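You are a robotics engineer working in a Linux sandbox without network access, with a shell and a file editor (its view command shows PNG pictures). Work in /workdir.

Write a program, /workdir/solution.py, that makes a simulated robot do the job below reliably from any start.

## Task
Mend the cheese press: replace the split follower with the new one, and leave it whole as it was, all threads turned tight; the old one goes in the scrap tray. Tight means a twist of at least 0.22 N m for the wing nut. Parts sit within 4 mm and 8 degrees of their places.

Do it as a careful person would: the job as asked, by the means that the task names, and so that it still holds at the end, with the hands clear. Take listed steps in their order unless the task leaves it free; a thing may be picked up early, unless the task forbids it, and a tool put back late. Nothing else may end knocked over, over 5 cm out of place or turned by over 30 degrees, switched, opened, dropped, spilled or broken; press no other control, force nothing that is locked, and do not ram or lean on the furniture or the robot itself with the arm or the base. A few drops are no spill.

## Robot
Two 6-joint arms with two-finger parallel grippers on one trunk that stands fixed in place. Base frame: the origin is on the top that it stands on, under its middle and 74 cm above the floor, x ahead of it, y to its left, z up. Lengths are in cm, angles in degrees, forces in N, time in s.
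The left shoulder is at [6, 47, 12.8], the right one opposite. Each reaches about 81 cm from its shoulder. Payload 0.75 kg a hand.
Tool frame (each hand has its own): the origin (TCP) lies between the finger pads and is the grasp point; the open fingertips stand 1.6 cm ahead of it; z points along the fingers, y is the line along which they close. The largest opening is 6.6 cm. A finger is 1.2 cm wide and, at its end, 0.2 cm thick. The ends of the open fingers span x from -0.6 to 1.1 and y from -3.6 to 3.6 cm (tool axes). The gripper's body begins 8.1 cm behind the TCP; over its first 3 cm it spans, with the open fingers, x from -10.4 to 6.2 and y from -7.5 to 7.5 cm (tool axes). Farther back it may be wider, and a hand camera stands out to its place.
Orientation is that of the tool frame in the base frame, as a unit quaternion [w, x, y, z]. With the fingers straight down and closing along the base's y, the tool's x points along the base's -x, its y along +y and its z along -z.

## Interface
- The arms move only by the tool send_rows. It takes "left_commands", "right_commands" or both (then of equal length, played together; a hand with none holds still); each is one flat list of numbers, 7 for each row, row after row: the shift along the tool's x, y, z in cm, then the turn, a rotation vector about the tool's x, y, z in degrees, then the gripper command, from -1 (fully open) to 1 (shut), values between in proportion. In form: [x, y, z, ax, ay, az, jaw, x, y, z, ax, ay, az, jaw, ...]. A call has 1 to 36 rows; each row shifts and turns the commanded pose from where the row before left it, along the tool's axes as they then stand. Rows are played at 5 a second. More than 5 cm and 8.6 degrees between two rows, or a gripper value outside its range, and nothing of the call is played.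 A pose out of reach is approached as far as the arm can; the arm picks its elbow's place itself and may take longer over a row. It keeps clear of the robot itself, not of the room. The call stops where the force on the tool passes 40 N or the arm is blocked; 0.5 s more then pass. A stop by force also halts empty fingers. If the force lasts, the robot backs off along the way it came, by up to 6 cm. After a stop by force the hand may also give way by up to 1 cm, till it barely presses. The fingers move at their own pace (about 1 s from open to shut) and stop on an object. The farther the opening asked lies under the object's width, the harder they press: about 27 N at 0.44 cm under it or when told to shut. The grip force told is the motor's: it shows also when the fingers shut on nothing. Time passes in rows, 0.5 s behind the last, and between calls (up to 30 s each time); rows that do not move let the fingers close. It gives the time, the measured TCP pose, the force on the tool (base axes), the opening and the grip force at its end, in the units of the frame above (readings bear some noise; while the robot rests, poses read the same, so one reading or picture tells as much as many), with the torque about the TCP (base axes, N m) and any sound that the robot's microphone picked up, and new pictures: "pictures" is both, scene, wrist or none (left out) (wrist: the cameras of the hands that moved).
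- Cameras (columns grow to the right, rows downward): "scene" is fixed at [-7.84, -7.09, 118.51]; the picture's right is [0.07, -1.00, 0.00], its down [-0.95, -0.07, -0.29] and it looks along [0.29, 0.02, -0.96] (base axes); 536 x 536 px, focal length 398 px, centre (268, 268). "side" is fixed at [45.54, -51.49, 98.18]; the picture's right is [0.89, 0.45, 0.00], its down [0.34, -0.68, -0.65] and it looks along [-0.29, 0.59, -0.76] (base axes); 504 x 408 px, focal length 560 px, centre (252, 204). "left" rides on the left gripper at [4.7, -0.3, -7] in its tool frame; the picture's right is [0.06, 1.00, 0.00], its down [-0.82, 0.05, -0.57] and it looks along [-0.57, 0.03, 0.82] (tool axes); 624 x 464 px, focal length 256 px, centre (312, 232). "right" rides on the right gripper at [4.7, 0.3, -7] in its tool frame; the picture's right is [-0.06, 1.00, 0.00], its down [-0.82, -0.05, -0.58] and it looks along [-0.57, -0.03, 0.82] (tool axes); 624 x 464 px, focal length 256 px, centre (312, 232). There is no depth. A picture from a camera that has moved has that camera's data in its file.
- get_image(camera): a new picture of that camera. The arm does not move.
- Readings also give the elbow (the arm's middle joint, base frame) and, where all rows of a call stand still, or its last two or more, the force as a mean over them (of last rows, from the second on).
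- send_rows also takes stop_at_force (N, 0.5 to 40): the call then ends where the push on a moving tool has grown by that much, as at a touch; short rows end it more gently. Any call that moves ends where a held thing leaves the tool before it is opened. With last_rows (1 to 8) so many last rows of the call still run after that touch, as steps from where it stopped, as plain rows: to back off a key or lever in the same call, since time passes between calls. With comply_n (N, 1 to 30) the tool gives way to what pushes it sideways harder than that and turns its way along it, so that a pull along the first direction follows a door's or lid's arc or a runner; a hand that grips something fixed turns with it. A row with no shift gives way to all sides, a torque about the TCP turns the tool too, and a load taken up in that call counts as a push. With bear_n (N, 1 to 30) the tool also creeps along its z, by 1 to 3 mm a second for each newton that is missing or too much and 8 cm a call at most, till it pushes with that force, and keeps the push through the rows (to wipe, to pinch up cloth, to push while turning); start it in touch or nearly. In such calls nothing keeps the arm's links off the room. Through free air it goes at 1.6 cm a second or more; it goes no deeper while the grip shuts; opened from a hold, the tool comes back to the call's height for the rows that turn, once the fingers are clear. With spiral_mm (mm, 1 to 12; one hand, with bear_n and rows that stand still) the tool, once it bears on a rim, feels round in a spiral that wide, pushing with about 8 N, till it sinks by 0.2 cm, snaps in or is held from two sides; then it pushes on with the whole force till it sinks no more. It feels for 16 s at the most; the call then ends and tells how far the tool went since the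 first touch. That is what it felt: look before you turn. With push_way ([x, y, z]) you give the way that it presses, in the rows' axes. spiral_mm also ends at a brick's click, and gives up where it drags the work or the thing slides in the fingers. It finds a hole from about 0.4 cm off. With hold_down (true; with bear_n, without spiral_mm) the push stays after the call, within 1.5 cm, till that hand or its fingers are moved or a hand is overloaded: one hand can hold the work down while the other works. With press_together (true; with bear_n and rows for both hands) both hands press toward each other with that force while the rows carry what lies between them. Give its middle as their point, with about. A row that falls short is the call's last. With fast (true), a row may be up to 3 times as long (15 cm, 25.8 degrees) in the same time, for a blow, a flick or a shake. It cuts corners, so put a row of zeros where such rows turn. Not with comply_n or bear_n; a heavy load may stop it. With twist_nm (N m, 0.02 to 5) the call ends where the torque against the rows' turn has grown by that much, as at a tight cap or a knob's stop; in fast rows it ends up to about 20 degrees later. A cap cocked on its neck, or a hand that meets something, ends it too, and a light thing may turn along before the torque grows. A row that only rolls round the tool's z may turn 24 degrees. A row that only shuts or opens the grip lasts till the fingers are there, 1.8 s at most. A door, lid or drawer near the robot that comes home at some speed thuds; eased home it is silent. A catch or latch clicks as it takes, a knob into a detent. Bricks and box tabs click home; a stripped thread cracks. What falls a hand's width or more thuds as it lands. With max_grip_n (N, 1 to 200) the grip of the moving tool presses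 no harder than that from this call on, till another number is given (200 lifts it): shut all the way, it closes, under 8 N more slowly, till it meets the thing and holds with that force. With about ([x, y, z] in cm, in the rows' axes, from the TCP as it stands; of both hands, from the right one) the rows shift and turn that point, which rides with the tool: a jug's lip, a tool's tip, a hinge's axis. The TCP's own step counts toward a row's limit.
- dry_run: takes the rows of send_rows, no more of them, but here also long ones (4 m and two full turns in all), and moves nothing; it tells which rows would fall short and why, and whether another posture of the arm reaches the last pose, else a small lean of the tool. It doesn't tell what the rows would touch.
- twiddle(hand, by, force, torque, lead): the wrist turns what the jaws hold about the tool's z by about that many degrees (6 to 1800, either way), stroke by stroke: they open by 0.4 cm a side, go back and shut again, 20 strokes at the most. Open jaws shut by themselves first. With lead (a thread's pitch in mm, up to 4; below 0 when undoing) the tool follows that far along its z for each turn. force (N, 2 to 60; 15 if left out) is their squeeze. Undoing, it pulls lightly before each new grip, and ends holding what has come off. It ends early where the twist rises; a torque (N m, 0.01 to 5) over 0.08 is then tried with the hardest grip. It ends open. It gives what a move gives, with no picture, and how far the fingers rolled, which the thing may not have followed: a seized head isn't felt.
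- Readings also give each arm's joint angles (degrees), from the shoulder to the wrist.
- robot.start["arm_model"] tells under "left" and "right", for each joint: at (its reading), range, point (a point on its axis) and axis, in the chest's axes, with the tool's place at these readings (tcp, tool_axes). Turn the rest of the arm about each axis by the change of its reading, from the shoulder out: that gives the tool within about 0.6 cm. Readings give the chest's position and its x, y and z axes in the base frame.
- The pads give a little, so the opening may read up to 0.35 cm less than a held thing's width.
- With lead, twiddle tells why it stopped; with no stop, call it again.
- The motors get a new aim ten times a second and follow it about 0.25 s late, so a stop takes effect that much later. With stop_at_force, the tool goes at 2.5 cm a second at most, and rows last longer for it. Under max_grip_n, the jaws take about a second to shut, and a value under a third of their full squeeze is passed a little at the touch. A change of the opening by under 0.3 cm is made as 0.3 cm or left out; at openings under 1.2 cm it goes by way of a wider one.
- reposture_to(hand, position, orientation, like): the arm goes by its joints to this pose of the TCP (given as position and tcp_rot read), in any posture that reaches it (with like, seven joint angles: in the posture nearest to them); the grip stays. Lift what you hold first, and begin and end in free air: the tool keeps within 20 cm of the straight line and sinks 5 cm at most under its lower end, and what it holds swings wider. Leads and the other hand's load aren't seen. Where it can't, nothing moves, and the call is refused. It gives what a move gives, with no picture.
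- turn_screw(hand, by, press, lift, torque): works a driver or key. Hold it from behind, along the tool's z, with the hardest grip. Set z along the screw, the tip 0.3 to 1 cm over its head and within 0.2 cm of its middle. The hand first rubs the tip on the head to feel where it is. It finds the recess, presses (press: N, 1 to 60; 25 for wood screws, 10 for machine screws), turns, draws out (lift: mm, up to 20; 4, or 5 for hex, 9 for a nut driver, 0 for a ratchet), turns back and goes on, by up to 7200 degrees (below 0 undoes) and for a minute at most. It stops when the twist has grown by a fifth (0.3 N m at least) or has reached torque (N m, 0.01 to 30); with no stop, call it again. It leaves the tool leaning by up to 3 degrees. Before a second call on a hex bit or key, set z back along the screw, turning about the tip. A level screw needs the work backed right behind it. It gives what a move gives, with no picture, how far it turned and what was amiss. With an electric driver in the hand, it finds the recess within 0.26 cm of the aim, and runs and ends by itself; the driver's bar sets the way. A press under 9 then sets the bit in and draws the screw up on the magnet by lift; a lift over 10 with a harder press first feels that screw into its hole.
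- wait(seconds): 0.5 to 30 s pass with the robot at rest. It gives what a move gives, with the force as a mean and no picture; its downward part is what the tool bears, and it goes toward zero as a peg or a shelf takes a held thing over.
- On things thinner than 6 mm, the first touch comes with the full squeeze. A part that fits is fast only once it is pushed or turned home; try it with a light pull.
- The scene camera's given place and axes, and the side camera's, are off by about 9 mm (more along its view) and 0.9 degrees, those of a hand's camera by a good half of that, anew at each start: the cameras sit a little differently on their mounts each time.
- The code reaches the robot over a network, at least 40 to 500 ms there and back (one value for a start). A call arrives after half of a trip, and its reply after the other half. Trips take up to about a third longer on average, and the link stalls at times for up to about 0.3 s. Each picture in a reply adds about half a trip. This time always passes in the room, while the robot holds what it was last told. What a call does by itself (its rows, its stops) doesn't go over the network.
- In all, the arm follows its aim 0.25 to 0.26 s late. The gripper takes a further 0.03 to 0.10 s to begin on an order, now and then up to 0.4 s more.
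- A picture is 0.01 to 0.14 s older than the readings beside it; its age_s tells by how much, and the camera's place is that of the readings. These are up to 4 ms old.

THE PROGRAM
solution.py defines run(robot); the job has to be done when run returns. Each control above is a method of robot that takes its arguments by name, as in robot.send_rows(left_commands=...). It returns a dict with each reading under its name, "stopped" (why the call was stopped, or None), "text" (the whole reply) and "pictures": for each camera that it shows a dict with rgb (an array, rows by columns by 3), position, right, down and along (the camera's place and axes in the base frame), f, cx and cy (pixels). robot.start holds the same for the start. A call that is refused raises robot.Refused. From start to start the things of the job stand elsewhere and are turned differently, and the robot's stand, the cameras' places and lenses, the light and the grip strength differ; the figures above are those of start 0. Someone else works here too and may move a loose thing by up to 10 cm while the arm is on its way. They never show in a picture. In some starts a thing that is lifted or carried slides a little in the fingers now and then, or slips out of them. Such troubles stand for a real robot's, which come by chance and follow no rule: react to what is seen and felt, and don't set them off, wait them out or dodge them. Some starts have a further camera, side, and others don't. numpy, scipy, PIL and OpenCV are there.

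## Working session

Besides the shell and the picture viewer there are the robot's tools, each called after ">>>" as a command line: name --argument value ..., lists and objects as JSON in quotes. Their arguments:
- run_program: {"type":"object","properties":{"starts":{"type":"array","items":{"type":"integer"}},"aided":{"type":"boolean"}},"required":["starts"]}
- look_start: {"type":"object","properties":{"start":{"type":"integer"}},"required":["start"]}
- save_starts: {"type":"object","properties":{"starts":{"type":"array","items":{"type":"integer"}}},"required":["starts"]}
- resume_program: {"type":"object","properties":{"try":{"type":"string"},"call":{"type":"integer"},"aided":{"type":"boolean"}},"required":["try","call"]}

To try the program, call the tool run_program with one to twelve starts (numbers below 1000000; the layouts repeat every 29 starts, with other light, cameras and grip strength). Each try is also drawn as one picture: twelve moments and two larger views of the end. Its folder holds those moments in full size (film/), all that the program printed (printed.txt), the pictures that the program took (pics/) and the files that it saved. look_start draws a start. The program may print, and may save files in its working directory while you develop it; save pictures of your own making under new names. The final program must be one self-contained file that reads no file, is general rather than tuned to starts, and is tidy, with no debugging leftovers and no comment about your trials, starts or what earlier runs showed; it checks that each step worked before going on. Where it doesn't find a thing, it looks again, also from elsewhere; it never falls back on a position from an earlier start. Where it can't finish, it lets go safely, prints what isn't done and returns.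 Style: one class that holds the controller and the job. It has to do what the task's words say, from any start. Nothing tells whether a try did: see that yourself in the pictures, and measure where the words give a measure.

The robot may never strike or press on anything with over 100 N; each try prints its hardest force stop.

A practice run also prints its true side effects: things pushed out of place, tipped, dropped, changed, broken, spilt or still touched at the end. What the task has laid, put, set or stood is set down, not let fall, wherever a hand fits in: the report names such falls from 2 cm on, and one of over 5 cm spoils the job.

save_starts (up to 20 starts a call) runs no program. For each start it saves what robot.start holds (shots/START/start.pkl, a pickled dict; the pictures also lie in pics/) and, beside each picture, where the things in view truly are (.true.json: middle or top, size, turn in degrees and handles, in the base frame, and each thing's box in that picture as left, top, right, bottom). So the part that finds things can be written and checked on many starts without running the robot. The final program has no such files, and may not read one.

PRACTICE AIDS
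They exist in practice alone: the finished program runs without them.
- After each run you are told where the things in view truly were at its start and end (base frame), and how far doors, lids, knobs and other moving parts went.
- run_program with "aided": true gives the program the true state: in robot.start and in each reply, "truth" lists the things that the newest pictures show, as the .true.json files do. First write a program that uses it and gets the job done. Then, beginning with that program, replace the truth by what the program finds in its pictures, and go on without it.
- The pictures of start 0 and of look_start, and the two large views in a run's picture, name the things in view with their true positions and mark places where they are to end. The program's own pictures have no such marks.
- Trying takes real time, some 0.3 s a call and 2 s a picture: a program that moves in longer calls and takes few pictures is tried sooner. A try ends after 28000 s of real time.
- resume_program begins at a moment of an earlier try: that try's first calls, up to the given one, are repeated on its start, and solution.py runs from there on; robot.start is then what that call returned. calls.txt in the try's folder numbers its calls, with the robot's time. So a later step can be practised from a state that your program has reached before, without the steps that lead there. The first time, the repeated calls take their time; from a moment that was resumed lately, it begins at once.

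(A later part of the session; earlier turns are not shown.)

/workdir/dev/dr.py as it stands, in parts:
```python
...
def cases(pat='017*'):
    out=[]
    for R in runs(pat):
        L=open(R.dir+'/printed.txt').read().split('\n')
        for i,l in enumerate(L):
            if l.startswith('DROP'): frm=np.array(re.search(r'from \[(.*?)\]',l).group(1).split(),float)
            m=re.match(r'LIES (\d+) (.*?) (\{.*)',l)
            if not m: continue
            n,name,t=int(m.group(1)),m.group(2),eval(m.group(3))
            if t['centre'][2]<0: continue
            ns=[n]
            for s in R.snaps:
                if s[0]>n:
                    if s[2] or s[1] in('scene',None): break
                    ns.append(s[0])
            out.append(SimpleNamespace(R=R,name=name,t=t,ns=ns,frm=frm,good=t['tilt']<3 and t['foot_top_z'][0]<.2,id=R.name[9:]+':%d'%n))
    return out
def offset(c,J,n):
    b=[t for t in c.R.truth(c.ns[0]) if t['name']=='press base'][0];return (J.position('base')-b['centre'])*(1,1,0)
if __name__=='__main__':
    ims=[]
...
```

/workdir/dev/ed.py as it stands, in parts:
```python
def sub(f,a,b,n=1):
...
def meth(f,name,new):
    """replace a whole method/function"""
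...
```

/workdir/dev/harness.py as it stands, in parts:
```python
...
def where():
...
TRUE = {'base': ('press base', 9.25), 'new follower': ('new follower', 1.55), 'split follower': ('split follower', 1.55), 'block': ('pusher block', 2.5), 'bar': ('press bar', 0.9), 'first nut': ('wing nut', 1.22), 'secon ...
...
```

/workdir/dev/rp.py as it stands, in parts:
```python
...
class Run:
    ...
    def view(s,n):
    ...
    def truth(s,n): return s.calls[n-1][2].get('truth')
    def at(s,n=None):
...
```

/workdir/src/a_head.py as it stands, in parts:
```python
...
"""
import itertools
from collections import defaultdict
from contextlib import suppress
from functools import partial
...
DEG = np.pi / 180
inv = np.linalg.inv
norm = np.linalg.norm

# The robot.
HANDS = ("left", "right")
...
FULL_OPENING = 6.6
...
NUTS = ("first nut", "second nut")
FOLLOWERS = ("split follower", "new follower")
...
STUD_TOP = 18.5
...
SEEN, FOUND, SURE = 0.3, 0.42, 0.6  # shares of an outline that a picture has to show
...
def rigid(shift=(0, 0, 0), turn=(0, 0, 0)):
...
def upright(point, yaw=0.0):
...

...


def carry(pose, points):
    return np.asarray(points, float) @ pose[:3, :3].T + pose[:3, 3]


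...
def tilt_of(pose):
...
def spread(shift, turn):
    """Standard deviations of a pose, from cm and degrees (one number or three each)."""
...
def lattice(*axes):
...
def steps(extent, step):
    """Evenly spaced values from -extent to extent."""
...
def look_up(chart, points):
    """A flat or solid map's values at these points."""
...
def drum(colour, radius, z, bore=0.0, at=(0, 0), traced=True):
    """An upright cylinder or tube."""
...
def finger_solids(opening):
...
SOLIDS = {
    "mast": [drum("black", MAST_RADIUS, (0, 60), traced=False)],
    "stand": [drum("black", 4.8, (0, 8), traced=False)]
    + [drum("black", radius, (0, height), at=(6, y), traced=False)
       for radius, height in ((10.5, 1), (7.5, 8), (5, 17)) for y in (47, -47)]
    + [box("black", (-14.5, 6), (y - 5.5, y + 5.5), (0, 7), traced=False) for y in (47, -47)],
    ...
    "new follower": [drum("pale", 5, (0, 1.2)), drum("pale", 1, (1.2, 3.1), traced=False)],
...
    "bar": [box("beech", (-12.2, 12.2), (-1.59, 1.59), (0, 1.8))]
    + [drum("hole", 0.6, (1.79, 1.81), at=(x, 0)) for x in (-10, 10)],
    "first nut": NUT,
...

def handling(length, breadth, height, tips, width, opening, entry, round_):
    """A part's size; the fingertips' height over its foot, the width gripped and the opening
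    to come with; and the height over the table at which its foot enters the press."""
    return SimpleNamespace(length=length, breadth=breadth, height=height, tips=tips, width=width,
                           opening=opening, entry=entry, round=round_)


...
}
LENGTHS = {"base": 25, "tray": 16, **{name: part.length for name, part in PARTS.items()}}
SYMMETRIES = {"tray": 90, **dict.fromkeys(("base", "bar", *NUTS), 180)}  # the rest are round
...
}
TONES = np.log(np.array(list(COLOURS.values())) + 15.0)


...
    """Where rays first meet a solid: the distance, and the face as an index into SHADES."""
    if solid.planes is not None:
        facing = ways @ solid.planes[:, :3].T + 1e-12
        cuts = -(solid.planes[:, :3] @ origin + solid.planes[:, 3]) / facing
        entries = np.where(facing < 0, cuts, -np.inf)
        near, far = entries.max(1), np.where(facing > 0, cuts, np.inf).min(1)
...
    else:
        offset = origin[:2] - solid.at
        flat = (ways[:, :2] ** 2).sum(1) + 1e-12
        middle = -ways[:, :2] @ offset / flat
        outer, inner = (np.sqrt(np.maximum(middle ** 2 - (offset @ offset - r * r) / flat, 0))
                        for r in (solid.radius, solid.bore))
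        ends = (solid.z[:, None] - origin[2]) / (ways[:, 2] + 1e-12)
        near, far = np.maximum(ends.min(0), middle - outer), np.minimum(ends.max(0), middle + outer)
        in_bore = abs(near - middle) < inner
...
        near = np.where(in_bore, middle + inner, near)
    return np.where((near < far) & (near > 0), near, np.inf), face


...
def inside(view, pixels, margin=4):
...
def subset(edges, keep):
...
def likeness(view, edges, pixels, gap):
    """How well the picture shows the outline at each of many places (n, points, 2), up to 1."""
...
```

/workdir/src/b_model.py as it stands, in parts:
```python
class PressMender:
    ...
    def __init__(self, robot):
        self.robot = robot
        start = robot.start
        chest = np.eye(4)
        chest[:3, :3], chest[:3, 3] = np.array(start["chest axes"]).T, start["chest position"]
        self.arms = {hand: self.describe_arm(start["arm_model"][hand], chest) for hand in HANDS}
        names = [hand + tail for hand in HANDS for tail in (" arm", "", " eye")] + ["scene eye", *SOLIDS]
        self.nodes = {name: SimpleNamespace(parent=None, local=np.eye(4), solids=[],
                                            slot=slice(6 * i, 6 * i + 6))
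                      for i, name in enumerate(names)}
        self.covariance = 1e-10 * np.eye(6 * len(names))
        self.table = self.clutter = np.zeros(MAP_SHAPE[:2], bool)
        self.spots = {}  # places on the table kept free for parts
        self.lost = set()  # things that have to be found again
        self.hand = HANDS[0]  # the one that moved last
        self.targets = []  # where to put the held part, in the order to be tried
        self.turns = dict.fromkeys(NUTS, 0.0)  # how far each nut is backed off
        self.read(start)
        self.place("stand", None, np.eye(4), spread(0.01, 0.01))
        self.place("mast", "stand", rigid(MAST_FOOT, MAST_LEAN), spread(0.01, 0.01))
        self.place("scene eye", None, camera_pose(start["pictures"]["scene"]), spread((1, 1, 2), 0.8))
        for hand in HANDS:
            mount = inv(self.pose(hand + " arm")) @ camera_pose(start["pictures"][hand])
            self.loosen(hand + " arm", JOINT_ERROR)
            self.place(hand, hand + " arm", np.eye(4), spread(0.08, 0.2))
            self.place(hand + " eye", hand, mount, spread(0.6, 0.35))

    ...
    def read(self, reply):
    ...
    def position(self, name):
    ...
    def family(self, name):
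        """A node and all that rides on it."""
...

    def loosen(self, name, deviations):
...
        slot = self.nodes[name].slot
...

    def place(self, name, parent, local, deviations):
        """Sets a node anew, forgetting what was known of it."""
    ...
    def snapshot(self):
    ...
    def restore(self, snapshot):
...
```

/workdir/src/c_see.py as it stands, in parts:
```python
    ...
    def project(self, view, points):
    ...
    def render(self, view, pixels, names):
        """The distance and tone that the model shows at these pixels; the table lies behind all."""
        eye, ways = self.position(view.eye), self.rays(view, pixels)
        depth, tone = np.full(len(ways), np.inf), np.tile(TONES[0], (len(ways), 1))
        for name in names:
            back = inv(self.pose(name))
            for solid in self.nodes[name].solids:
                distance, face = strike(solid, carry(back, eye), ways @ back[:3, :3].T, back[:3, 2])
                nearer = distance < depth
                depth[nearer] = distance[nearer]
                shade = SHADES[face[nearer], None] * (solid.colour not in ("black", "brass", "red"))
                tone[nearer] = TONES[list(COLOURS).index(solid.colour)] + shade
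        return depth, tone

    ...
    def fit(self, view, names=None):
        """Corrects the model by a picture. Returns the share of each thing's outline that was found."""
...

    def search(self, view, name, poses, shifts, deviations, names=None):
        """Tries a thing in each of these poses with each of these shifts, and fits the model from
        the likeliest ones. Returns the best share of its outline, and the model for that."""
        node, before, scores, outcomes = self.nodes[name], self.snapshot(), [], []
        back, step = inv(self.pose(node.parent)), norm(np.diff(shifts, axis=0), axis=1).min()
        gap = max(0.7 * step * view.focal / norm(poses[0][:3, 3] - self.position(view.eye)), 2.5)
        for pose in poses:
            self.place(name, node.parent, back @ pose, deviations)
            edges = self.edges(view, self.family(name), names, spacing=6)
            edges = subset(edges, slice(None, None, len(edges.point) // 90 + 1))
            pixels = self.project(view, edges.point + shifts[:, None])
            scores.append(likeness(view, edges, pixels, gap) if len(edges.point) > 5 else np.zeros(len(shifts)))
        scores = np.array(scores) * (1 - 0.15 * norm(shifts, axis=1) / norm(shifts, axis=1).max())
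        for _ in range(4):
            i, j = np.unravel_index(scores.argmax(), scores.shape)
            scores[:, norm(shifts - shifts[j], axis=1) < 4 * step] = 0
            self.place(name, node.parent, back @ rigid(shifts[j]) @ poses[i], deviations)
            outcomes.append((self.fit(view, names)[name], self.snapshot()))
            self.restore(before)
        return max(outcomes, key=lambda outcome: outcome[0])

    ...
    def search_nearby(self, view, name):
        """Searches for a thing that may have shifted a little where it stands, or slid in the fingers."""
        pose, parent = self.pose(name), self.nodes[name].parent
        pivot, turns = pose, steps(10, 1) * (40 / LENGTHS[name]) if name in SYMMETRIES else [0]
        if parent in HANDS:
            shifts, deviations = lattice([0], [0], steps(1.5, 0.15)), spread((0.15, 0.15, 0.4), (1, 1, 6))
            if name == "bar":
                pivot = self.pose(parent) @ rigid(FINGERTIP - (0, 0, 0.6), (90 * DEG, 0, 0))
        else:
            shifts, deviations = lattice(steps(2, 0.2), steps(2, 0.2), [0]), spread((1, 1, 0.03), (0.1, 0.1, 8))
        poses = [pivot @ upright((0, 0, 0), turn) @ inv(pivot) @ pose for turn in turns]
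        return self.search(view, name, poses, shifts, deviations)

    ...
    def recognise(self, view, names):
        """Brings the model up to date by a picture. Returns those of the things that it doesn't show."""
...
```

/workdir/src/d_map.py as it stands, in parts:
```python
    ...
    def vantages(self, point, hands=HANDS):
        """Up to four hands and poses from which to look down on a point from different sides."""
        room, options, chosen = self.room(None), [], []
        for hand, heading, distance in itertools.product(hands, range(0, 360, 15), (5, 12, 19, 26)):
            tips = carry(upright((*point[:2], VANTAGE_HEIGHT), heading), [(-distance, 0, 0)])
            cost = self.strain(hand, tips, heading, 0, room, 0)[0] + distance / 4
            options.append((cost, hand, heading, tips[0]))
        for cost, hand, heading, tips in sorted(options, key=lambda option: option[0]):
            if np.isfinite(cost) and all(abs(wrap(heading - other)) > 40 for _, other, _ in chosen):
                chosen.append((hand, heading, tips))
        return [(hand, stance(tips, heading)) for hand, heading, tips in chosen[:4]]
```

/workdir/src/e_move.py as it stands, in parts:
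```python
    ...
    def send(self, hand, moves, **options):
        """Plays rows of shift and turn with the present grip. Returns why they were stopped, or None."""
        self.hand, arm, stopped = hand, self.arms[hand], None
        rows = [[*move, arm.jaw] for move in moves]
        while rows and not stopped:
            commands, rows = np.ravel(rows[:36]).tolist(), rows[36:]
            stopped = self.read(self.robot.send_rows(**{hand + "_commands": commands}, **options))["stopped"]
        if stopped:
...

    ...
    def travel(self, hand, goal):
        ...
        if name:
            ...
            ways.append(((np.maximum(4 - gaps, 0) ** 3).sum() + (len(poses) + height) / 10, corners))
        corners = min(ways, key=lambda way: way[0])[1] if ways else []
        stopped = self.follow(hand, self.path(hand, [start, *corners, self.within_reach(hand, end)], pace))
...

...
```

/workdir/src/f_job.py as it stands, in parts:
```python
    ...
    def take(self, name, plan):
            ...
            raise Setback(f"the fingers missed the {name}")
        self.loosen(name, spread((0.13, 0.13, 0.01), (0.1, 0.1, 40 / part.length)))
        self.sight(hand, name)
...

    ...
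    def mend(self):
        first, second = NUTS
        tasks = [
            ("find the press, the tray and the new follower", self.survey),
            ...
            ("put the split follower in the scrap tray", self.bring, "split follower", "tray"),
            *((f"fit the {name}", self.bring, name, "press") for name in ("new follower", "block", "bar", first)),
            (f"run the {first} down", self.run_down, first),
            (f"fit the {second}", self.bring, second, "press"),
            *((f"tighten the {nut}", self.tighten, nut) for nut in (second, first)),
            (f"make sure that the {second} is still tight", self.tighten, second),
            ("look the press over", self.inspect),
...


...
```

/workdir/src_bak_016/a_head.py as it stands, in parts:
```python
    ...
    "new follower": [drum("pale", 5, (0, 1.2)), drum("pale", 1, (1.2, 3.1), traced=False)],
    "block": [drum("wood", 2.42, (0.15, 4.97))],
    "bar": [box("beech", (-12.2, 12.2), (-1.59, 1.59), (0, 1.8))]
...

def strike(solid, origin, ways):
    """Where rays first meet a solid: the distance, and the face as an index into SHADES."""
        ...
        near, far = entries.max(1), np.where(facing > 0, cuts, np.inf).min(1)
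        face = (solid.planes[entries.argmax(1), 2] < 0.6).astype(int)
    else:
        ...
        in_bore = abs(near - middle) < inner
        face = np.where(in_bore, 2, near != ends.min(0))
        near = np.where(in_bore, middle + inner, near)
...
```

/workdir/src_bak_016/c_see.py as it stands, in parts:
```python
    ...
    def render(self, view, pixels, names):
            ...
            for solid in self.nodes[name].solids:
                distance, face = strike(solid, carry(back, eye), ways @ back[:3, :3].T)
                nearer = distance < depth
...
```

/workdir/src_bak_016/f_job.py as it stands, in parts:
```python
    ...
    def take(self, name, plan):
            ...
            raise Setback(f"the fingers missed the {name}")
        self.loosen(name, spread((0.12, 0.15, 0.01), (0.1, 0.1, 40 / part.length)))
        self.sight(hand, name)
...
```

View /tmp/a.png

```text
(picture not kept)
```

```bash
cd /workdir/src; export OMP_NUM_THREADS=1; PYTHONPATH=../dev python3 - <<'E'
from ed import *
sub('a_head.py','''    "block": [drum("wood", 2.42, (0.15, 4.97))],''','''    "block": [drum("wood", 2.42, (0.15, 4.97)), drum("hole", 1.2, (0.13, 0.16))],''')
sub('a_head.py','''drum("hole", 0.6, (1.79, 1.81), at=(x, 0))''','''drum("hole", 0.6, (1.79, 1.81), at=(x, 0))''')
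sub('a_head.py','''def carry(pose''','''def tipped(angle, height=0.0):
    return rigid((0, 0, height), (angle * DEG, 0, 0))


def carry(pose''')
sub('a_head.py','''TONES = ''','''TOPPLED = {  # how else a part may come to rest
    **dict.fromkeys(NUTS, [tipped(90, 0.9), tipped(119, 1.37)]),
    "bar": [tipped(90, 1.6)],
    "block": [tipped(90, 2.42), tipped(179.5, 5)],
}
TONES = ''')
sub('a_head.py','def strike(solid, origin, ways):','def strike(solid, origin, ways, up):')
sub('a_head.py','face = (solid.planes[entries.argmax(1), 2] < 0.6).astype(int)','face = (solid.planes[entries.argmax(1), :3] @ up < 0.6).astype(int)')
sub('a_head.py','face = np.where(in_bore, 2, near != ends.min(0))','face = np.where(in_bore, 2, (near == ends.min(0)) == (abs(up[2]) < 0.6))')
sub('c_see.py','ways @ back[:3, :3].T)','ways @ back[:3, :3].T, back[:3, 2])')
sub('d_map.py','ways @ back[:3, :3].T)','ways @ back[:3, :3].T, back[:3, 2])')
meth('b_model.py','loosen','''
    def loosen(self, name, deviations):
        """Adds to a node's uncertainty; for things, along the base's axes."""
        slot = self.nodes[name].slot
        axes = np.kron(np.eye(2), self.pose(name)[:3, :3]) if name in SOLIDS else np.eye(6)
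        self.covariance[slot, slot] += axes.T @ np.diag(deviations ** 2) @ axes
''')
sub('f_job.py','spread((0.12, 0.15, 0.01)','spread((0.13, 0.13, 0.01)')
E
cd ../dev; cat > fd.py <<'E'
from dr import *
import multiprocessing as mp,os
cv2.setNumThreads(1)
def E(k,d): return float(os.environ.get(k,d))
def search(self, view, name, poses, shifts, deviations, hiding=None):
        node, before, scores, outcomes = self.nodes[name], self.snapshot(), [], []
        back, step = inv(self.pose(node.parent)), norm(np.diff(shifts, axis=0), axis=1).min()
        gap = max(0.7 * step * view.focal / norm(poses[0][:3, 3] - self.position(view.eye)), 2.5)
        for pose in poses:
            self.place(name, node.parent, back @ pose, deviations)
            edges = self.edges(view, self.family(name), hiding, spacing=6)
            edges = subset(edges, slice(None, None, len(edges.point) // 90 + 1))
            pixels = self.project(view, edges.point + shifts[:, None])
            scores.append(likeness(view, edges, pixels, gap) if len(edges.point) > 5 else np.zeros(len(shifts)))
        scores = np.array(scores) * (1 - 0.15 * norm(shifts, axis=1) / norm(shifts, axis=1).max())
        for _ in range(4):
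            i, j = np.unravel_index(scores.argmax(), scores.shape);sc=scores.max()
            scores[:, norm(shifts - shifts[j], axis=1) < 4 * step] = 0
            self.place(name, node.parent, back @ rigid(shifts[j]) @ poses[i], deviations)
            outcomes.append((self.fit(view,None if E('FULL',1) else hiding)[name], self.snapshot()));e=self.edges(view,[name])
            self.log.append((outcomes[-1][0],sc,likeness(view,e,e.pixel[None],2.5)[0] if len(e.point) else 0,len(e.point),self.pose(name)))
            self.restore(before)
        return max(outcomes, key=lambda outcome: outcome[0])
def find(self, view, name, point, extent):
        before, step = self.snapshot(), min(LENGTHS[name] / 12.5, 0.8)
        heights=self.heights(name)
        level=(heights<1)|((ndimage.morphological_gradient(heights,2)<0.3)&(heights<12))
        places = (*point[:2], 0) + lattice(steps(extent, step), steps(extent, step), [0])
        places[:,2]=look_up(heights,places.round())
        places = places[inside(view, self.project(view, places)) & (look_up(level*1., places.round()) >.5)]
        if len(places) < 10: return
        middle, self.nodes[name].parent = np.median(places,0), None
        lean=LENGTHS[name]>6
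        for rest in [np.eye(4),*TOPPLED.get(name,[])]:
            period=360 if abs(rest[2,2])<.9 and name!='bar' else SYMMETRIES.get(name,1)
            poses = [upright(middle, yaw)@rest for yaw in np.arange(0, period, 7.5 if lean else 15)]
            search(self,view, name, poses, places - middle, spread((10, 10, E('DZ',1)), (E('DT',10),E('DT',10), 10)) if lean else spread((10,10,.02),(E('NT',1),E('NT',1),10)), self.family(name))
C=[c for c in cases() if any(k in c.name for k in sys.argv[1:]) and c.t['foot_top_z'][0] not in(15.2,10.2,9.0,17.7)]
def one(k):
    c=C[k];out=[];t0=time.time()
    for n in c.ns[1:4]:
        J,v=c.R.at(n);J.nodes[c.name].solids=[];J.recognise(v,[v.eye.split()[0]]);J.log=[];p=c.t['centre']+offset(c,J,n)
        find(J,v,c.name,p+(3,4,0),15)
        L=[(s,sc,lk,m,norm((carry(P,(0,0,TRUE[c.name][1]))-p)[:2]),(carry(P,(0,0,TRUE[c.name][1]))-p)[2],tilt_of(P)) for s,sc,lk,m,P in J.log]
        g=max([l for l in L if l[4]<1.5],default=None);b=max([l for l in L if l[4]>=1.5],default=(0,)*7)
        out.append(('%.2f/%.2f d%.1f z%+.1f t%3.0f'%(g[0],g[2],*g[4:]) if g else ' '*25)+' x %.2f/%.2f/%d'%(b[0],b[2],b[3]))
    return '%-9s %-6s t%3d z%4.1f | '%(c.id,c.name[:6],c.t['tilt'],c.t['foot_top_z'][0])+' | '.join(out)+' %.0fs'%((time.time()-t0)/max(len(out),1))
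if __name__=='__main__':
  with mp.Pool(2) as p: print(*p.map(one,range(len(C))),sep='\n')
E
python3 fd.py nut block
```

```text
29:101    first  t  0 z 0.0 | 0.94/0.64 d0.2 z+0.0 t  0 x 0.34/0.17/30 4s
29:190    second t 90 z-0.6 | 0.82/0.74 d0.1 z+0.0 t 90 x 0.95/0.64/29 | 0.70/0.73 d0.2 z+0.0 t 90 x 0.78/0.44/27 | 0.78/0.74 d0.2 z-0.1 t119 x 0.44/0.37/30 5s
34:106    first  t  0 z 0.0 | 0.89/0.70 d0.3 z+0.0 t  0 x 0.34/0.18/33 5s
34:124    first  t 90 z-0.6 | 0.73/0.83 d0.2 z+0.0 t 90 x 0.20/0.18/36 | 0.78/0.74 d0.3 z-0.0 t 90 x 0.14/0.10/1 | 0.78/0.76 d0.0 z-0.0 t 90 x 0.45/0.28/25 5s
34:215    second t119 z-0.6 | 0.77/0.76 d0.2 z-0.0 t119 x 0.51/0.39/29 | 0.74/0.79 d0.2 z+0.1 t 90 x 0.37/0.35/33 | 0.79/0.70 d0.1 z-0.0 t119 x 0.34/0.36/46 4s
34:264    block  t180 z 3.0 | 0.79/0.56 d0.2 z-0.1 t180 x 0.34/0.36/33 | 0.41/0.21 d1.4 z-0.1 t  0 x 0.42/0.21/48 | 0.94/0.69 d0.2 z-0.1 t180 x 0.44/0.39/41 4s
35:103    first  t  0 z 0.0 | 0.86/0.51 d0.1 z+0.0 t  0 x 0.33/0.26/37 5s
35:120    first  t 90 z-0.6 | 0.89/0.88 d0.1 z-0.0 t 90 x 0.54/0.40/31 | 0.89/0.69 d0.1 z-0.1 t119 x 0.37/0.27/16 | 0.90/0.81 d0.1 z+0.0 t 90 x 0.13/0.21/30 5s
35:214    second t119 z-0.6 | 0.81/0.85 d0.1 z-0.0 t119 x 0.35/0.23/45 | 0.80/0.84 d0.1 z-0.0 t119 x 0.44/0.33/38 | 0.95/0.81 d0.1 z-0.0 t119 x 0.00/0.00/0 6s
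36:100    first  t  0 z 0.0 | 0.58/0.50 d0.1 z+0.0 t  0 x 0.41/0.17/26 6s
37:101    first  t  0 z 0.0 | 0.71/0.62 d0.2 z+0.0 t  0 x 0.40/0.26/32 6s
37:182    second t 90 z-0.6 | 0.56/0.30 d0.7 z+0.3 t  0 x 0.37/0.17/29 | 0.96/0.70 d0.3 z-0.0 t 90 x 0.42/0.31/27 | 0.41/0.19 d1.1 z-0.1 t119 x 0.35/0.20/30 5s
37:230    block  t180 z 0.0 | 0.92/0.45 d0.3 z+0.0 t180 x 0.35/0.16/26 | 0.93/0.49 d0.1 z-0.0 t179 x 0.35/0.19/37 | 0.97/0.50 d0.2 z+0.0 t179 x 0.33/0.16/43 4s
43:105    first  t 90 z-0.2 | 0.79/0.52 d0.1 z-0.0 t 90 x 0.48/0.33/23 | 0.56/0.53 d0.1 z-0.1 t119 x 0.53/0.29/32 | 0.62/0.28 d0.2 z-0.1 t119 x 0.33/0.14/37 6s
43:201    second t 90 z-0.6 | 0.96/0.65 d0.1 z-0.0 t 90 x 0.45/0.38/46 | 0.84/0.68 d0.2 z-0.0 t 90 x 0.00/0.00/0 | 0.72/0.64 d0.2 z-0.0 t 90 x 0.00/0.00/0 6s
43:280    block  t 90 z-0.8 | 0.66/0.34 d0.5 z+0.0 t 90 x 0.34/0.16/46 | 0.72/0.33 d0.3 z+0.0 t 90 x 0.50/0.34/44 | 0.73/0.35 d0.6 z+0.0 t 90 x 0.27/0.12/99 3s
44:108    first  t 90 z-0.6 | 0.74/0.60 d0.2 z-0.0 t 90 x 0.46/0.31/34 | 0.78/0.74 d0.3 z+0.0 t 90 x 0.25/0.31/29 | 0.74/0.52 d0.2 z-0.0 t 90 x 0.36/0.41/41 5s
45:103    first  t119 z-0.6 | 0.88/0.77 d0.2 z-0.0 t119 x 0.00/0.00/0 | 0.72/0.54 d0.2 z+0.1 t 90 x 0.21/0.22/28 | 0.90/0.86 d0.2 z+0.1 t 90 x 0.32/0.31/28 6s
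45:198    second t  0 z 3.0 | 0.93/0.47 d0.1 z-0.1 t  0 x 0.42/0.25/31 | 0.74/0.61 d0.1 z-0.1 t  0 x 0.52/0.31/44 | 0.73/0.46 d1.5 z-0.5 t119 x 0.38/0.16/46 5s
45:269    block  t180 z 0.0 | 0.92/0.42 d0.7 z+0.0 t180 x 0.29/0.12/45 | 0.93/0.42 d0.7 z+0.0 t180 x 0.33/0.15/42 | 0.90/0.53 d0.5 z+0.0 t180 x 0.29/0.14/41 3s
53:195    second t  0 z 0.0 | 0.73/0.59 d0.1 z+0.0 t  0 x 0.33/0.23/36 5s
57:97     first  t 90 z-0.6 | 0.82/0.69 d0.1 z-0.0 t 90 x 0.45/0.30/28 | 0.75/0.66 d0.1 z-0.0 t 90 x 0.00/0.00/0 | 0.81/0.74 d0.1 z-0.1 t119 x 0.27/0.33/29 5s
57:188    second t119 z-0.6 | 0.73/0.69 d0.1 z-0.0 t119 x 0.00/0.00/0 | 0.86/0.78 d0.3 z-0.0 t119 x 0.58/0.34/29 | 0.82/0.83 d0.2 z-0.0 t119 x 0.20/0.21/37 4s
57:235    block  t 90 z-0.8 | 0.70/0.31 d0.1 z+0.0 t 90 x 0.33/0.16/62 | 0.61/0.34 d0.7 z+0.0 t 90 x 0.57/0.30/55 | 0.66/0.30 d1.1 z+0.1 t  0 x 0.45/0.22/45 3s
```

```bash
cd /workdir/dev; export OMP_NUM_THREADS=1; python3 fd.py bar foll | sort -k3,4 | cut -c1-170; python3 - <<'E'
import sys;sys.argv=['','nut']
from fd import *
c=C[1];n=c.ns[1];J,v=c.R.at(n);J.nodes[c.name].solids=[];J.recognise(v,[v.eye.split()[0]]);J.log=[];p=c.t['centre']+offset(c,J,n)
find(J,v,c.name,p+(3,4,0),15);print(p,J.position('first nut'),len(J.nodes['first nut'].solids))
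for l in J.log: print(round(l[0],2),l[4][:3,3],tilt_of(l[4]))
E
```

```text
[14.85  9.14  0.9 ] [10.93  2.93 -0.  ] 3
0.95 [10.96  3.46  1.2 ] 0.024944805152426423
0.46 [15.75  8.82  0.  ] 0.014840180146124848
0.37 [13.89  7.8   0.  ] 0.026830394029376706
0.51 [15.45 10.    0.  ] 0.015739236356046248
0.82 [15.96  8.58  0.9 ] 89.99846736222298
0.35 [16.04 10.97  0.9 ] 89.99970086604027
0.37 [13.86  7.59  0.9 ] 90.00481176966932
0.22 [11.22  3.39  0.9 ] 89.99764115118488
0.76 [15.92  8.66  1.37] 118.99664173660985
0.29 [13.22 10.3   1.37] 119.0057184907022
0.38 [14.61  7.78  1.37] 118.99792558425371
0.36 [15.04 10.74  1.37] 118.9936179884793multiprocessing.pool.RemoteTraceback: 
"""
Traceback (most recent call last):
  File "/workdir/dev/fd.py", line 42, in one
    J,v=c.R.at(n);J.nodes[c.name].solids=[];J.recognise(v,[v.eye.split()[0]]);J.log=[];p=c.t['centre']+offset(c,J,n)
                                                                                                       ~~~~~~^^^^^^^
  File "/workdir/dev/dr.py", line 22, in offset
    b=[t for t in c.R.truth(c.ns[0]) if t['name']=='press base'][0];return (J.position('base')-b['centre'])*(1,1,0)
      ~~~~~~~~~~~~~~~~~~~~~~~~~~~~~~~~~~~~~~~~~~~~~~~~~~~~~~~~~~^^^
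IndexError: list index out of range
"""

The above exception was the direct cause of the following exception:

Traceback (most recent call last):
  File "/workdir/dev/fd.py", line 49, in <module>
    with mp.Pool(2) as p: print(*p.map(one,range(len(C))),sep='\n')
                                 ~~~~~^^^^^^^^^^^^^^^^^^^
IndexError: list index out of range
```

```bash
cd /workdir/src; export OMP_NUM_THREADS=1; PYTHONPATH=../dev python3 - <<'E'
from ed import *
sub('c_see.py','def search(self, view, name, poses, shifts, deviations, names=None):','def search(self, view, name, poses, shifts, deviations, hiding=None):')
sub('c_see.py','self.family(name), names, spacing=6)','self.family(name), hiding, spacing=6)')
sub('c_see.py','outcomes.append((self.fit(view, names)[name], self.snapshot()))','outcomes.append((self.fit(view)[name], self.snapshot()))')
sub('c_see.py','return max(outcomes, key=lambda outcome: outcome[0])','return max(outcomes, key=first)')
sub('a_head.py','norm = np.linalg.norm\n','norm = np.linalg.norm\nfirst = operator.itemgetter(0)\n')
sub('a_head.py','import itertools\n','import itertools\nimport operator\n')
sub('d_map.py','key=lambda option: option[0]','key=first')
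sub('e_move.py','key=lambda way: way[0]','key=first')
sub('f_job.py','''        first, second = NUTS
''','')
sub('f_job.py','''"bar", first)),
            (f"run the {first} down", self.run_down, first),
            (f"fit the {second}", self.bring, second, "press"),
            *((f"tighten the {nut}", self.tighten, nut) for nut in (second, first)),
            (f"make sure that the {second} is still tight", self.tighten, second),''','''"bar", NUTS[0])),
            ("run the first nut down", self.run_down, NUTS[0]),
            ("fit the second nut", self.bring, NUTS[1], "press"),
            *((f"tighten the {nut}", self.tighten, nut) for nut in reversed(NUTS)),
            ("make sure that the second nut is still tight", self.tighten, NUTS[1]),''')
sub('c_see.py','pivot, turns = pose, steps(10, 1)','pivot, turns = rigid(pose[:3, 3]), steps(10, 1)')
meth('c_see.py','find','''
    def find(self, view, name, point, extent):
        """Seeks a thing up to `extent` from a point. One that fell may lie on others, and on any
        side. Returns the best share of its outline, and the model for that."""
        before, fallen, long = self.snapshot(), name in self.fallen, LENGTHS[name] > 6
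        span = steps(extent, min(LENGTHS[name] / 12.5, 0.8))
        places, heights = (*point[:2], 0) + lattice(span, span, [0]), self.heights(name)
        places[:, 2] = look_up(ndimage.grey_opening(heights, 3), places.round())
        twins = [self.position(nut) for nut in NUTS if nut != name]
        places = places[inside(view, self.project(view, places)) & (places[:, 2] < (12 if fallen else 1))
                        & (norm(places[:, None] - twins, axis=2) > 3).all(1)]
        outcomes, self.nodes[name].parent = [(0, before)], None
        tilt = 10 if fallen and name != "block" else 0.02
        deviations = spread((10, 10, 1 if fallen and long else 0.03), (tilt, tilt, 10))
        for rest in [np.eye(4), *(PARTS[name].toppled if fallen else [])] if len(places) > 9 else []:
            period = SYMMETRIES.get(name, 1) if abs(rest[2, 2]) > 0.9 else 360
            middle = np.median(places, 0)
            poses = [upright(middle, yaw) @ rest for yaw in np.arange(0, period, 7.5 if long else 15)]
            outcomes.append(self.search(view, name, poses, places - middle, deviations, self.family(name)))
        self.restore(before)
        return max(outcomes, key=first)
''')
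sub('b_model.py','''        self.hand = HANDS[0]''','''        self.fallen = set()  # parts that fell and haven't been picked up since
        self.hand = HANDS[0]''')
sub('a_head.py','''TOPPLED = {  # how else a part may come to rest
    **dict.fromkeys(NUTS, [tipped(90, 0.9), tipped(119, 1.37)]),
    "bar": [tipped(90, 1.6)],
    "block": [tipped(90, 2.42), tipped(179.5, 5)],
}
''','')
s=open('a_head.py').read();a=s.index('def handling');b=s.index('LENGTHS = ')
open('a_head.py','w').write(s[:a].rstrip('\n')+'''

# How the parts are handled. tips: the fingertips' height over the foot; width: what they grip;
# opening: how wide they come; entry: the height at which the foot enters the press;
# toppled: how else the part may come to rest; waist: where on its axis it is gripped then.
PARTS = {
    **dict.fromkeys(NUTS, SimpleNamespace(
        length=4.4, breadth=1.8, height=2.5, round=False, tips=0.3, width=1.8, opening=4.4, entry=STUD_TOP,
        toppled=[tipped(90, 0.9), tipped(119, 1.37)], waist=0.15)),
    **dict.fromkeys(FOLLOWERS, SimpleNamespace(
        length=10, breadth=10, height=3.1, round=True, tips=1.6, width=2.0, opening=5.0, entry=11.4,
        toppled=[])),
    "bar": SimpleNamespace(
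        length=24.4, breadth=3.2, height=1.8, round=False, tips=0.35, width=3.2, opening=5.6, entry=STUD_TOP,
        toppled=[tipped(90, 1.6)], waist=0.9),
    "block": SimpleNamespace(
        length=4.8, breadth=4.8, height=5.0, round=True, tips=3.0, width=4.8, opening=FULL_OPENING, entry=12.1,
        toppled=[tipped(90, 2.42), tipped(179.9, 5)], waist=2.5),
}
'''+s[b:])
E
cd ../dev; cat > fd.py <<'E'
from dr import *
import multiprocessing as mp,os
cv2.setNumThreads(1)
def E(k,d): return float(os.environ.get(k,d))
exec(os.environ.get('X',''))
C=[c for c in cases() if any(k in c.name for k in sys.argv[1:]) and len(c.R.truth(c.ns[0]))>5 and (E('G',1) or not c.good)]
def one(k):
    c=C[k];out=[];t0=time.time();prev=None
    def rep(J,s):
        d=carry(J.pose(c.name),(0,0,TRUE[c.name][1]))-p
        return '%.2f d%3.1f z%+.1f t%3.0f'%(s,min(norm(d[:2]),9.9),d[2],tilt_of(J.pose(c.name)))
    for n in c.ns[1:4]:
        J,v=c.R.at(n);J.nodes[c.name].solids=[];J.recognise(v,[v.eye.split()[0]]);p=c.t['centre']+offset(c,J,n);J.fallen.add(c.name)
        s,m=J.find(v,c.name,p+(3,4,0),15);J.restore(m);out.append(rep(J,s))
        if prev is None and s>SURE: prev=J,n
    if prev and len(c.ns)==5:
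        J,n=prev
        for k in range(n+1,c.ns[-1]):
            if c.R.calls[k-1][0]=='send_rows': J.read(c.R.calls[k-1][2])
        v=c.R.view(c.ns[-1])
        for h in HANDS: J.nodes[h].solids=finger_solids(6.6) if v.eye.startswith(h) else []
        J.recognise(v,[c.name]);b=J.snapshot();s=J.fit(v)[c.name];J.restore(b);out.append('CLOSE '+rep(J,s))
    return '%-7s %-6s t%3d z%4.1f | '%(c.id,c.name[:5],c.t['tilt'],c.t['foot_top_z'][0])+' | '.join(out)
if __name__=='__main__':
  with mp.Pool(2) as p: print(*p.map(one,range(len(C))),sep='\n')
E
time python3 fd.py bar foll | sort -k2,2 -k3,4
```

```text
29:214  bar    t  0 z15.2 | 0.63 d0.2 z-0.4 t  1 | 0.66 d8.2 z-11.5 t 87 | 0.28 d9.7 z-15.2 t  1 | CLOSE 0.74 d0.2 z+0.0 t  1
35:238  bar    t  0 z 0.0 | 0.70 d0.2 z-0.1 t  3
36:213  bar    t  0 z 0.0 | 0.59 d0.1 z+0.6 t  8
36:230  bar    t  0 z 0.0 | 0.56 d0.5 z+0.4 t 90
36:251  bar    t  0 z11.4 | 0.57 d0.1 z-0.1 t  2 | 0.68 d7.3 z-8.5 t  3 | 0.65 d0.0 z+0.2 t  3
40:208  bar    t  0 z15.2 | 0.55 d9.9 z-11.7 t 96 | 0.30 d9.9 z-14.5 t 91 | 0.50 d8.8 z-11.6 t 89
43:225  bar    t  0 z 0.0 | 0.73 d0.3 z-0.1 t  7
43:242  bar    t  0 z 0.0 | 0.74 d0.2 z+0.1 t  5
43:260  bar    t  0 z 0.0 | 0.80 d0.2 z+0.1 t  5
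44:225  bar    t  0 z15.2 | 0.28 d9.9 z-14.5 t 88 | 0.54 d9.9 z-11.4 t 81 | 0.54 d9.9 z-11.6 t 90
45:220  bar    t  0 z 0.0 | 0.75 d0.2 z+0.4 t  5
45:237  bar    t  0 z 0.0 | 0.70 d0.2 z+0.4 t  4
49:210  bar    t  0 z 0.0 | 0.70 d0.2 z+0.1 t  8
49:227  bar    t  0 z 0.0 | 0.78 d0.2 z+0.1 t  8
49:245  bar    t  0 z 0.0 | 0.69 d0.2 z+0.1 t  7
53:231  bar    t  7 z28.6 | 0.31 d8.1 z-29.1 t 90 | 0.40 d9.9 z-29.9 t  3 | 0.35 d2.6 z-29.3 t 90
57:212  bar    t  7 z 0.0 | 0.68 d0.2 z-0.1 t  3 | 0.51 d0.6 z-0.4 t 89 | 0.68 d0.2 z-0.6 t 11 | CLOSE 0.71 d0.1 z+0.0 t  5
34:240  bar    t 90 z 0.0 | 0.93 d0.1 z+0.4 t 88 | 0.34 d9.4 z+0.1 t 89 | 0.99 d0.0 z+0.2 t 86 | CLOSE 0.88 d0.1 z+0.9 t 88
37:207  bar    t 90 z 0.0 | 0.84 d0.4 z+0.2 t 87 | 0.97 d0.4 z+0.4 t 86 | 0.31 d9.9 z+0.2 t 88 | CLOSE 0.84 d0.4 z+0.1 t 89
35:255  bar    t180 z 0.0 | 0.56 d0.4 z+0.1 t 90 | 0.60 d0.6 z+0.2 t 89 | 0.68 d0.2 z-0.1 t  3 | CLOSE 0.60 d0.7 z-0.5 t 89
29:258  new f  t  0 z 0.0 | 1.00 d0.4 z-0.1 t  2
35:313  new f  t  0 z 0.0 | 1.00 d0.4 z-0.0 t  2
35:334  new f  t  0 z 0.0 | 0.85 d0.1 z-0.1 t  1
35:357  new f  t  0 z 0.0 | 0.83 d0.0 z-0.1 t  0
36:306  new f  t  0 z 0.0 | 1.00 d0.2 z-0.2 t  2
36:330  new f  t  0 z 0.0 | 1.00 d0.2 z-0.1 t  2
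36:349  new f  t  0 z 0.0 | 0.98 d0.1 z+0.1 t  2
37:282  new f  t  0 z 0.0 | 1.00 d0.2 z+0.0 t  0
43:329  new f  t  0 z 0.0 | 1.00 d0.4 z-0.1 t  1
43:348  new f  t  0 z 0.0 | 1.00 d0.2 z-0.2 t  3
43:365  new f  t  0 z 0.0 | 1.00 d0.1 z-0.2 t  2
44:264  new f  t  0 z 0.0 | 1.00 d0.4 z-0.1 t  2
44:282  new f  t 11 z-0.2 | 0.91 d0.4 z-0.4 t  4 | 0.95 d0.3 z-0.2 t  7 | 0.91 d0.4 z-0.5 t  2 | CLOSE 0.98 d0.2 z-0.0 t  9
45:317  new f  t  0 z 0.0 | 1.00 d0.6 z-0.2 t  1
45:334  new f  t  0 z 0.0 | 1.00 d0.4 z-0.2 t  1
45:352  new f  t  0 z 0.0 | 1.00 d0.5 z-0.2 t  2
49:303  new f  t  0 z 0.0 | 0.75 d0.3 z+0.0 t  0
49:324  new f  t  0 z 0.0 | 0.82 d0.4 z+0.0 t  1
49:346  new f  t 23 z-0.5 | 0.79 d0.1 z-0.4 t 21 | 0.65 d0.5 z-1.1 t  7 | 0.87 d0.1 z-0.4 t 20 | CLOSE 0.85 d0.1 z+0.0 t 23
53:266  new f  t  0 z 0.0 | 1.00 d9.9 z-0.4 t  1
53:285  new f  t  0 z 0.0 | 1.00 d9.9 z-0.3 t  2
53:303  new f  t  0 z 0.0 | 0.96 d9.9 z+0.1 t  1
57:282  new f  t  0 z 0.0 | 1.00 d0.4 z-0.1 t  2
57:300  new f  t  0 z 0.0 | 0.85 d0.2 z-0.2 t  1
57:321  new f  t 79 z 2.2 | 0.95 d5.1 z-3.7 t  0 | 0.91 d1.2 z-3.7 t  2 | 0.90 d5.3 z-3.7 t  0
40:256  new f  t155 z-2.2 | 0.94 d0.2 z+0.7 t 11 | 1.00 d0.3 z+1.5 t  7 | 0.63 d0.9 z-0.5 t  7 | CLOSE 0.95 d0.3 z+1.5 t  8
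34:291  split  t  0 z11.4 | 0.73 d0.1 z-0.5 t  9 | 0.69 d0.2 z-0.2 t  1 | 0.49 d3.8 z-1.2 t  8 | CLOSE 0.70 d0.0 z-0.3 t  6
37:257  split  t  0 z 9.0 | 0.73 d0.1 z+0.5 t  6 | 0.40 d1.5 z-0.3 t  7 | 0.53 d1.2 z+0.2 t  9 | CLOSE 0.81 d0.2 z+0.3 t  4
43:304  split  t  0 z 9.0 | 0.58 d1.0 z-0.3 t  3 | 0.78 d0.1 z+0.5 t  5 | 0.60 d1.0 z-0.5 t  5 | CLOSE 0.85 d0.1 z+0.3 t  3
45:293  split  t  0 z 9.0 | 0.88 d0.0 z+0.2 t  3 | 0.88 d0.1 z+0.2 t  2 | 0.61 d0.1 z+0.2 t  3 | CLOSE 0.78 d0.1 z+0.2 t  2
57:257  split  t  0 z 9.0 | 0.80 d0.1 z+1.5 t 10 | 0.96 d0.1 z-0.1 t  3 | 0.86 d0.4 z+0.6 t  3 | CLOSE 0.55 d0.2 z+1.4 t 10
real	1m38.787s
user	3m2.771s
sys	0m1.458s
```

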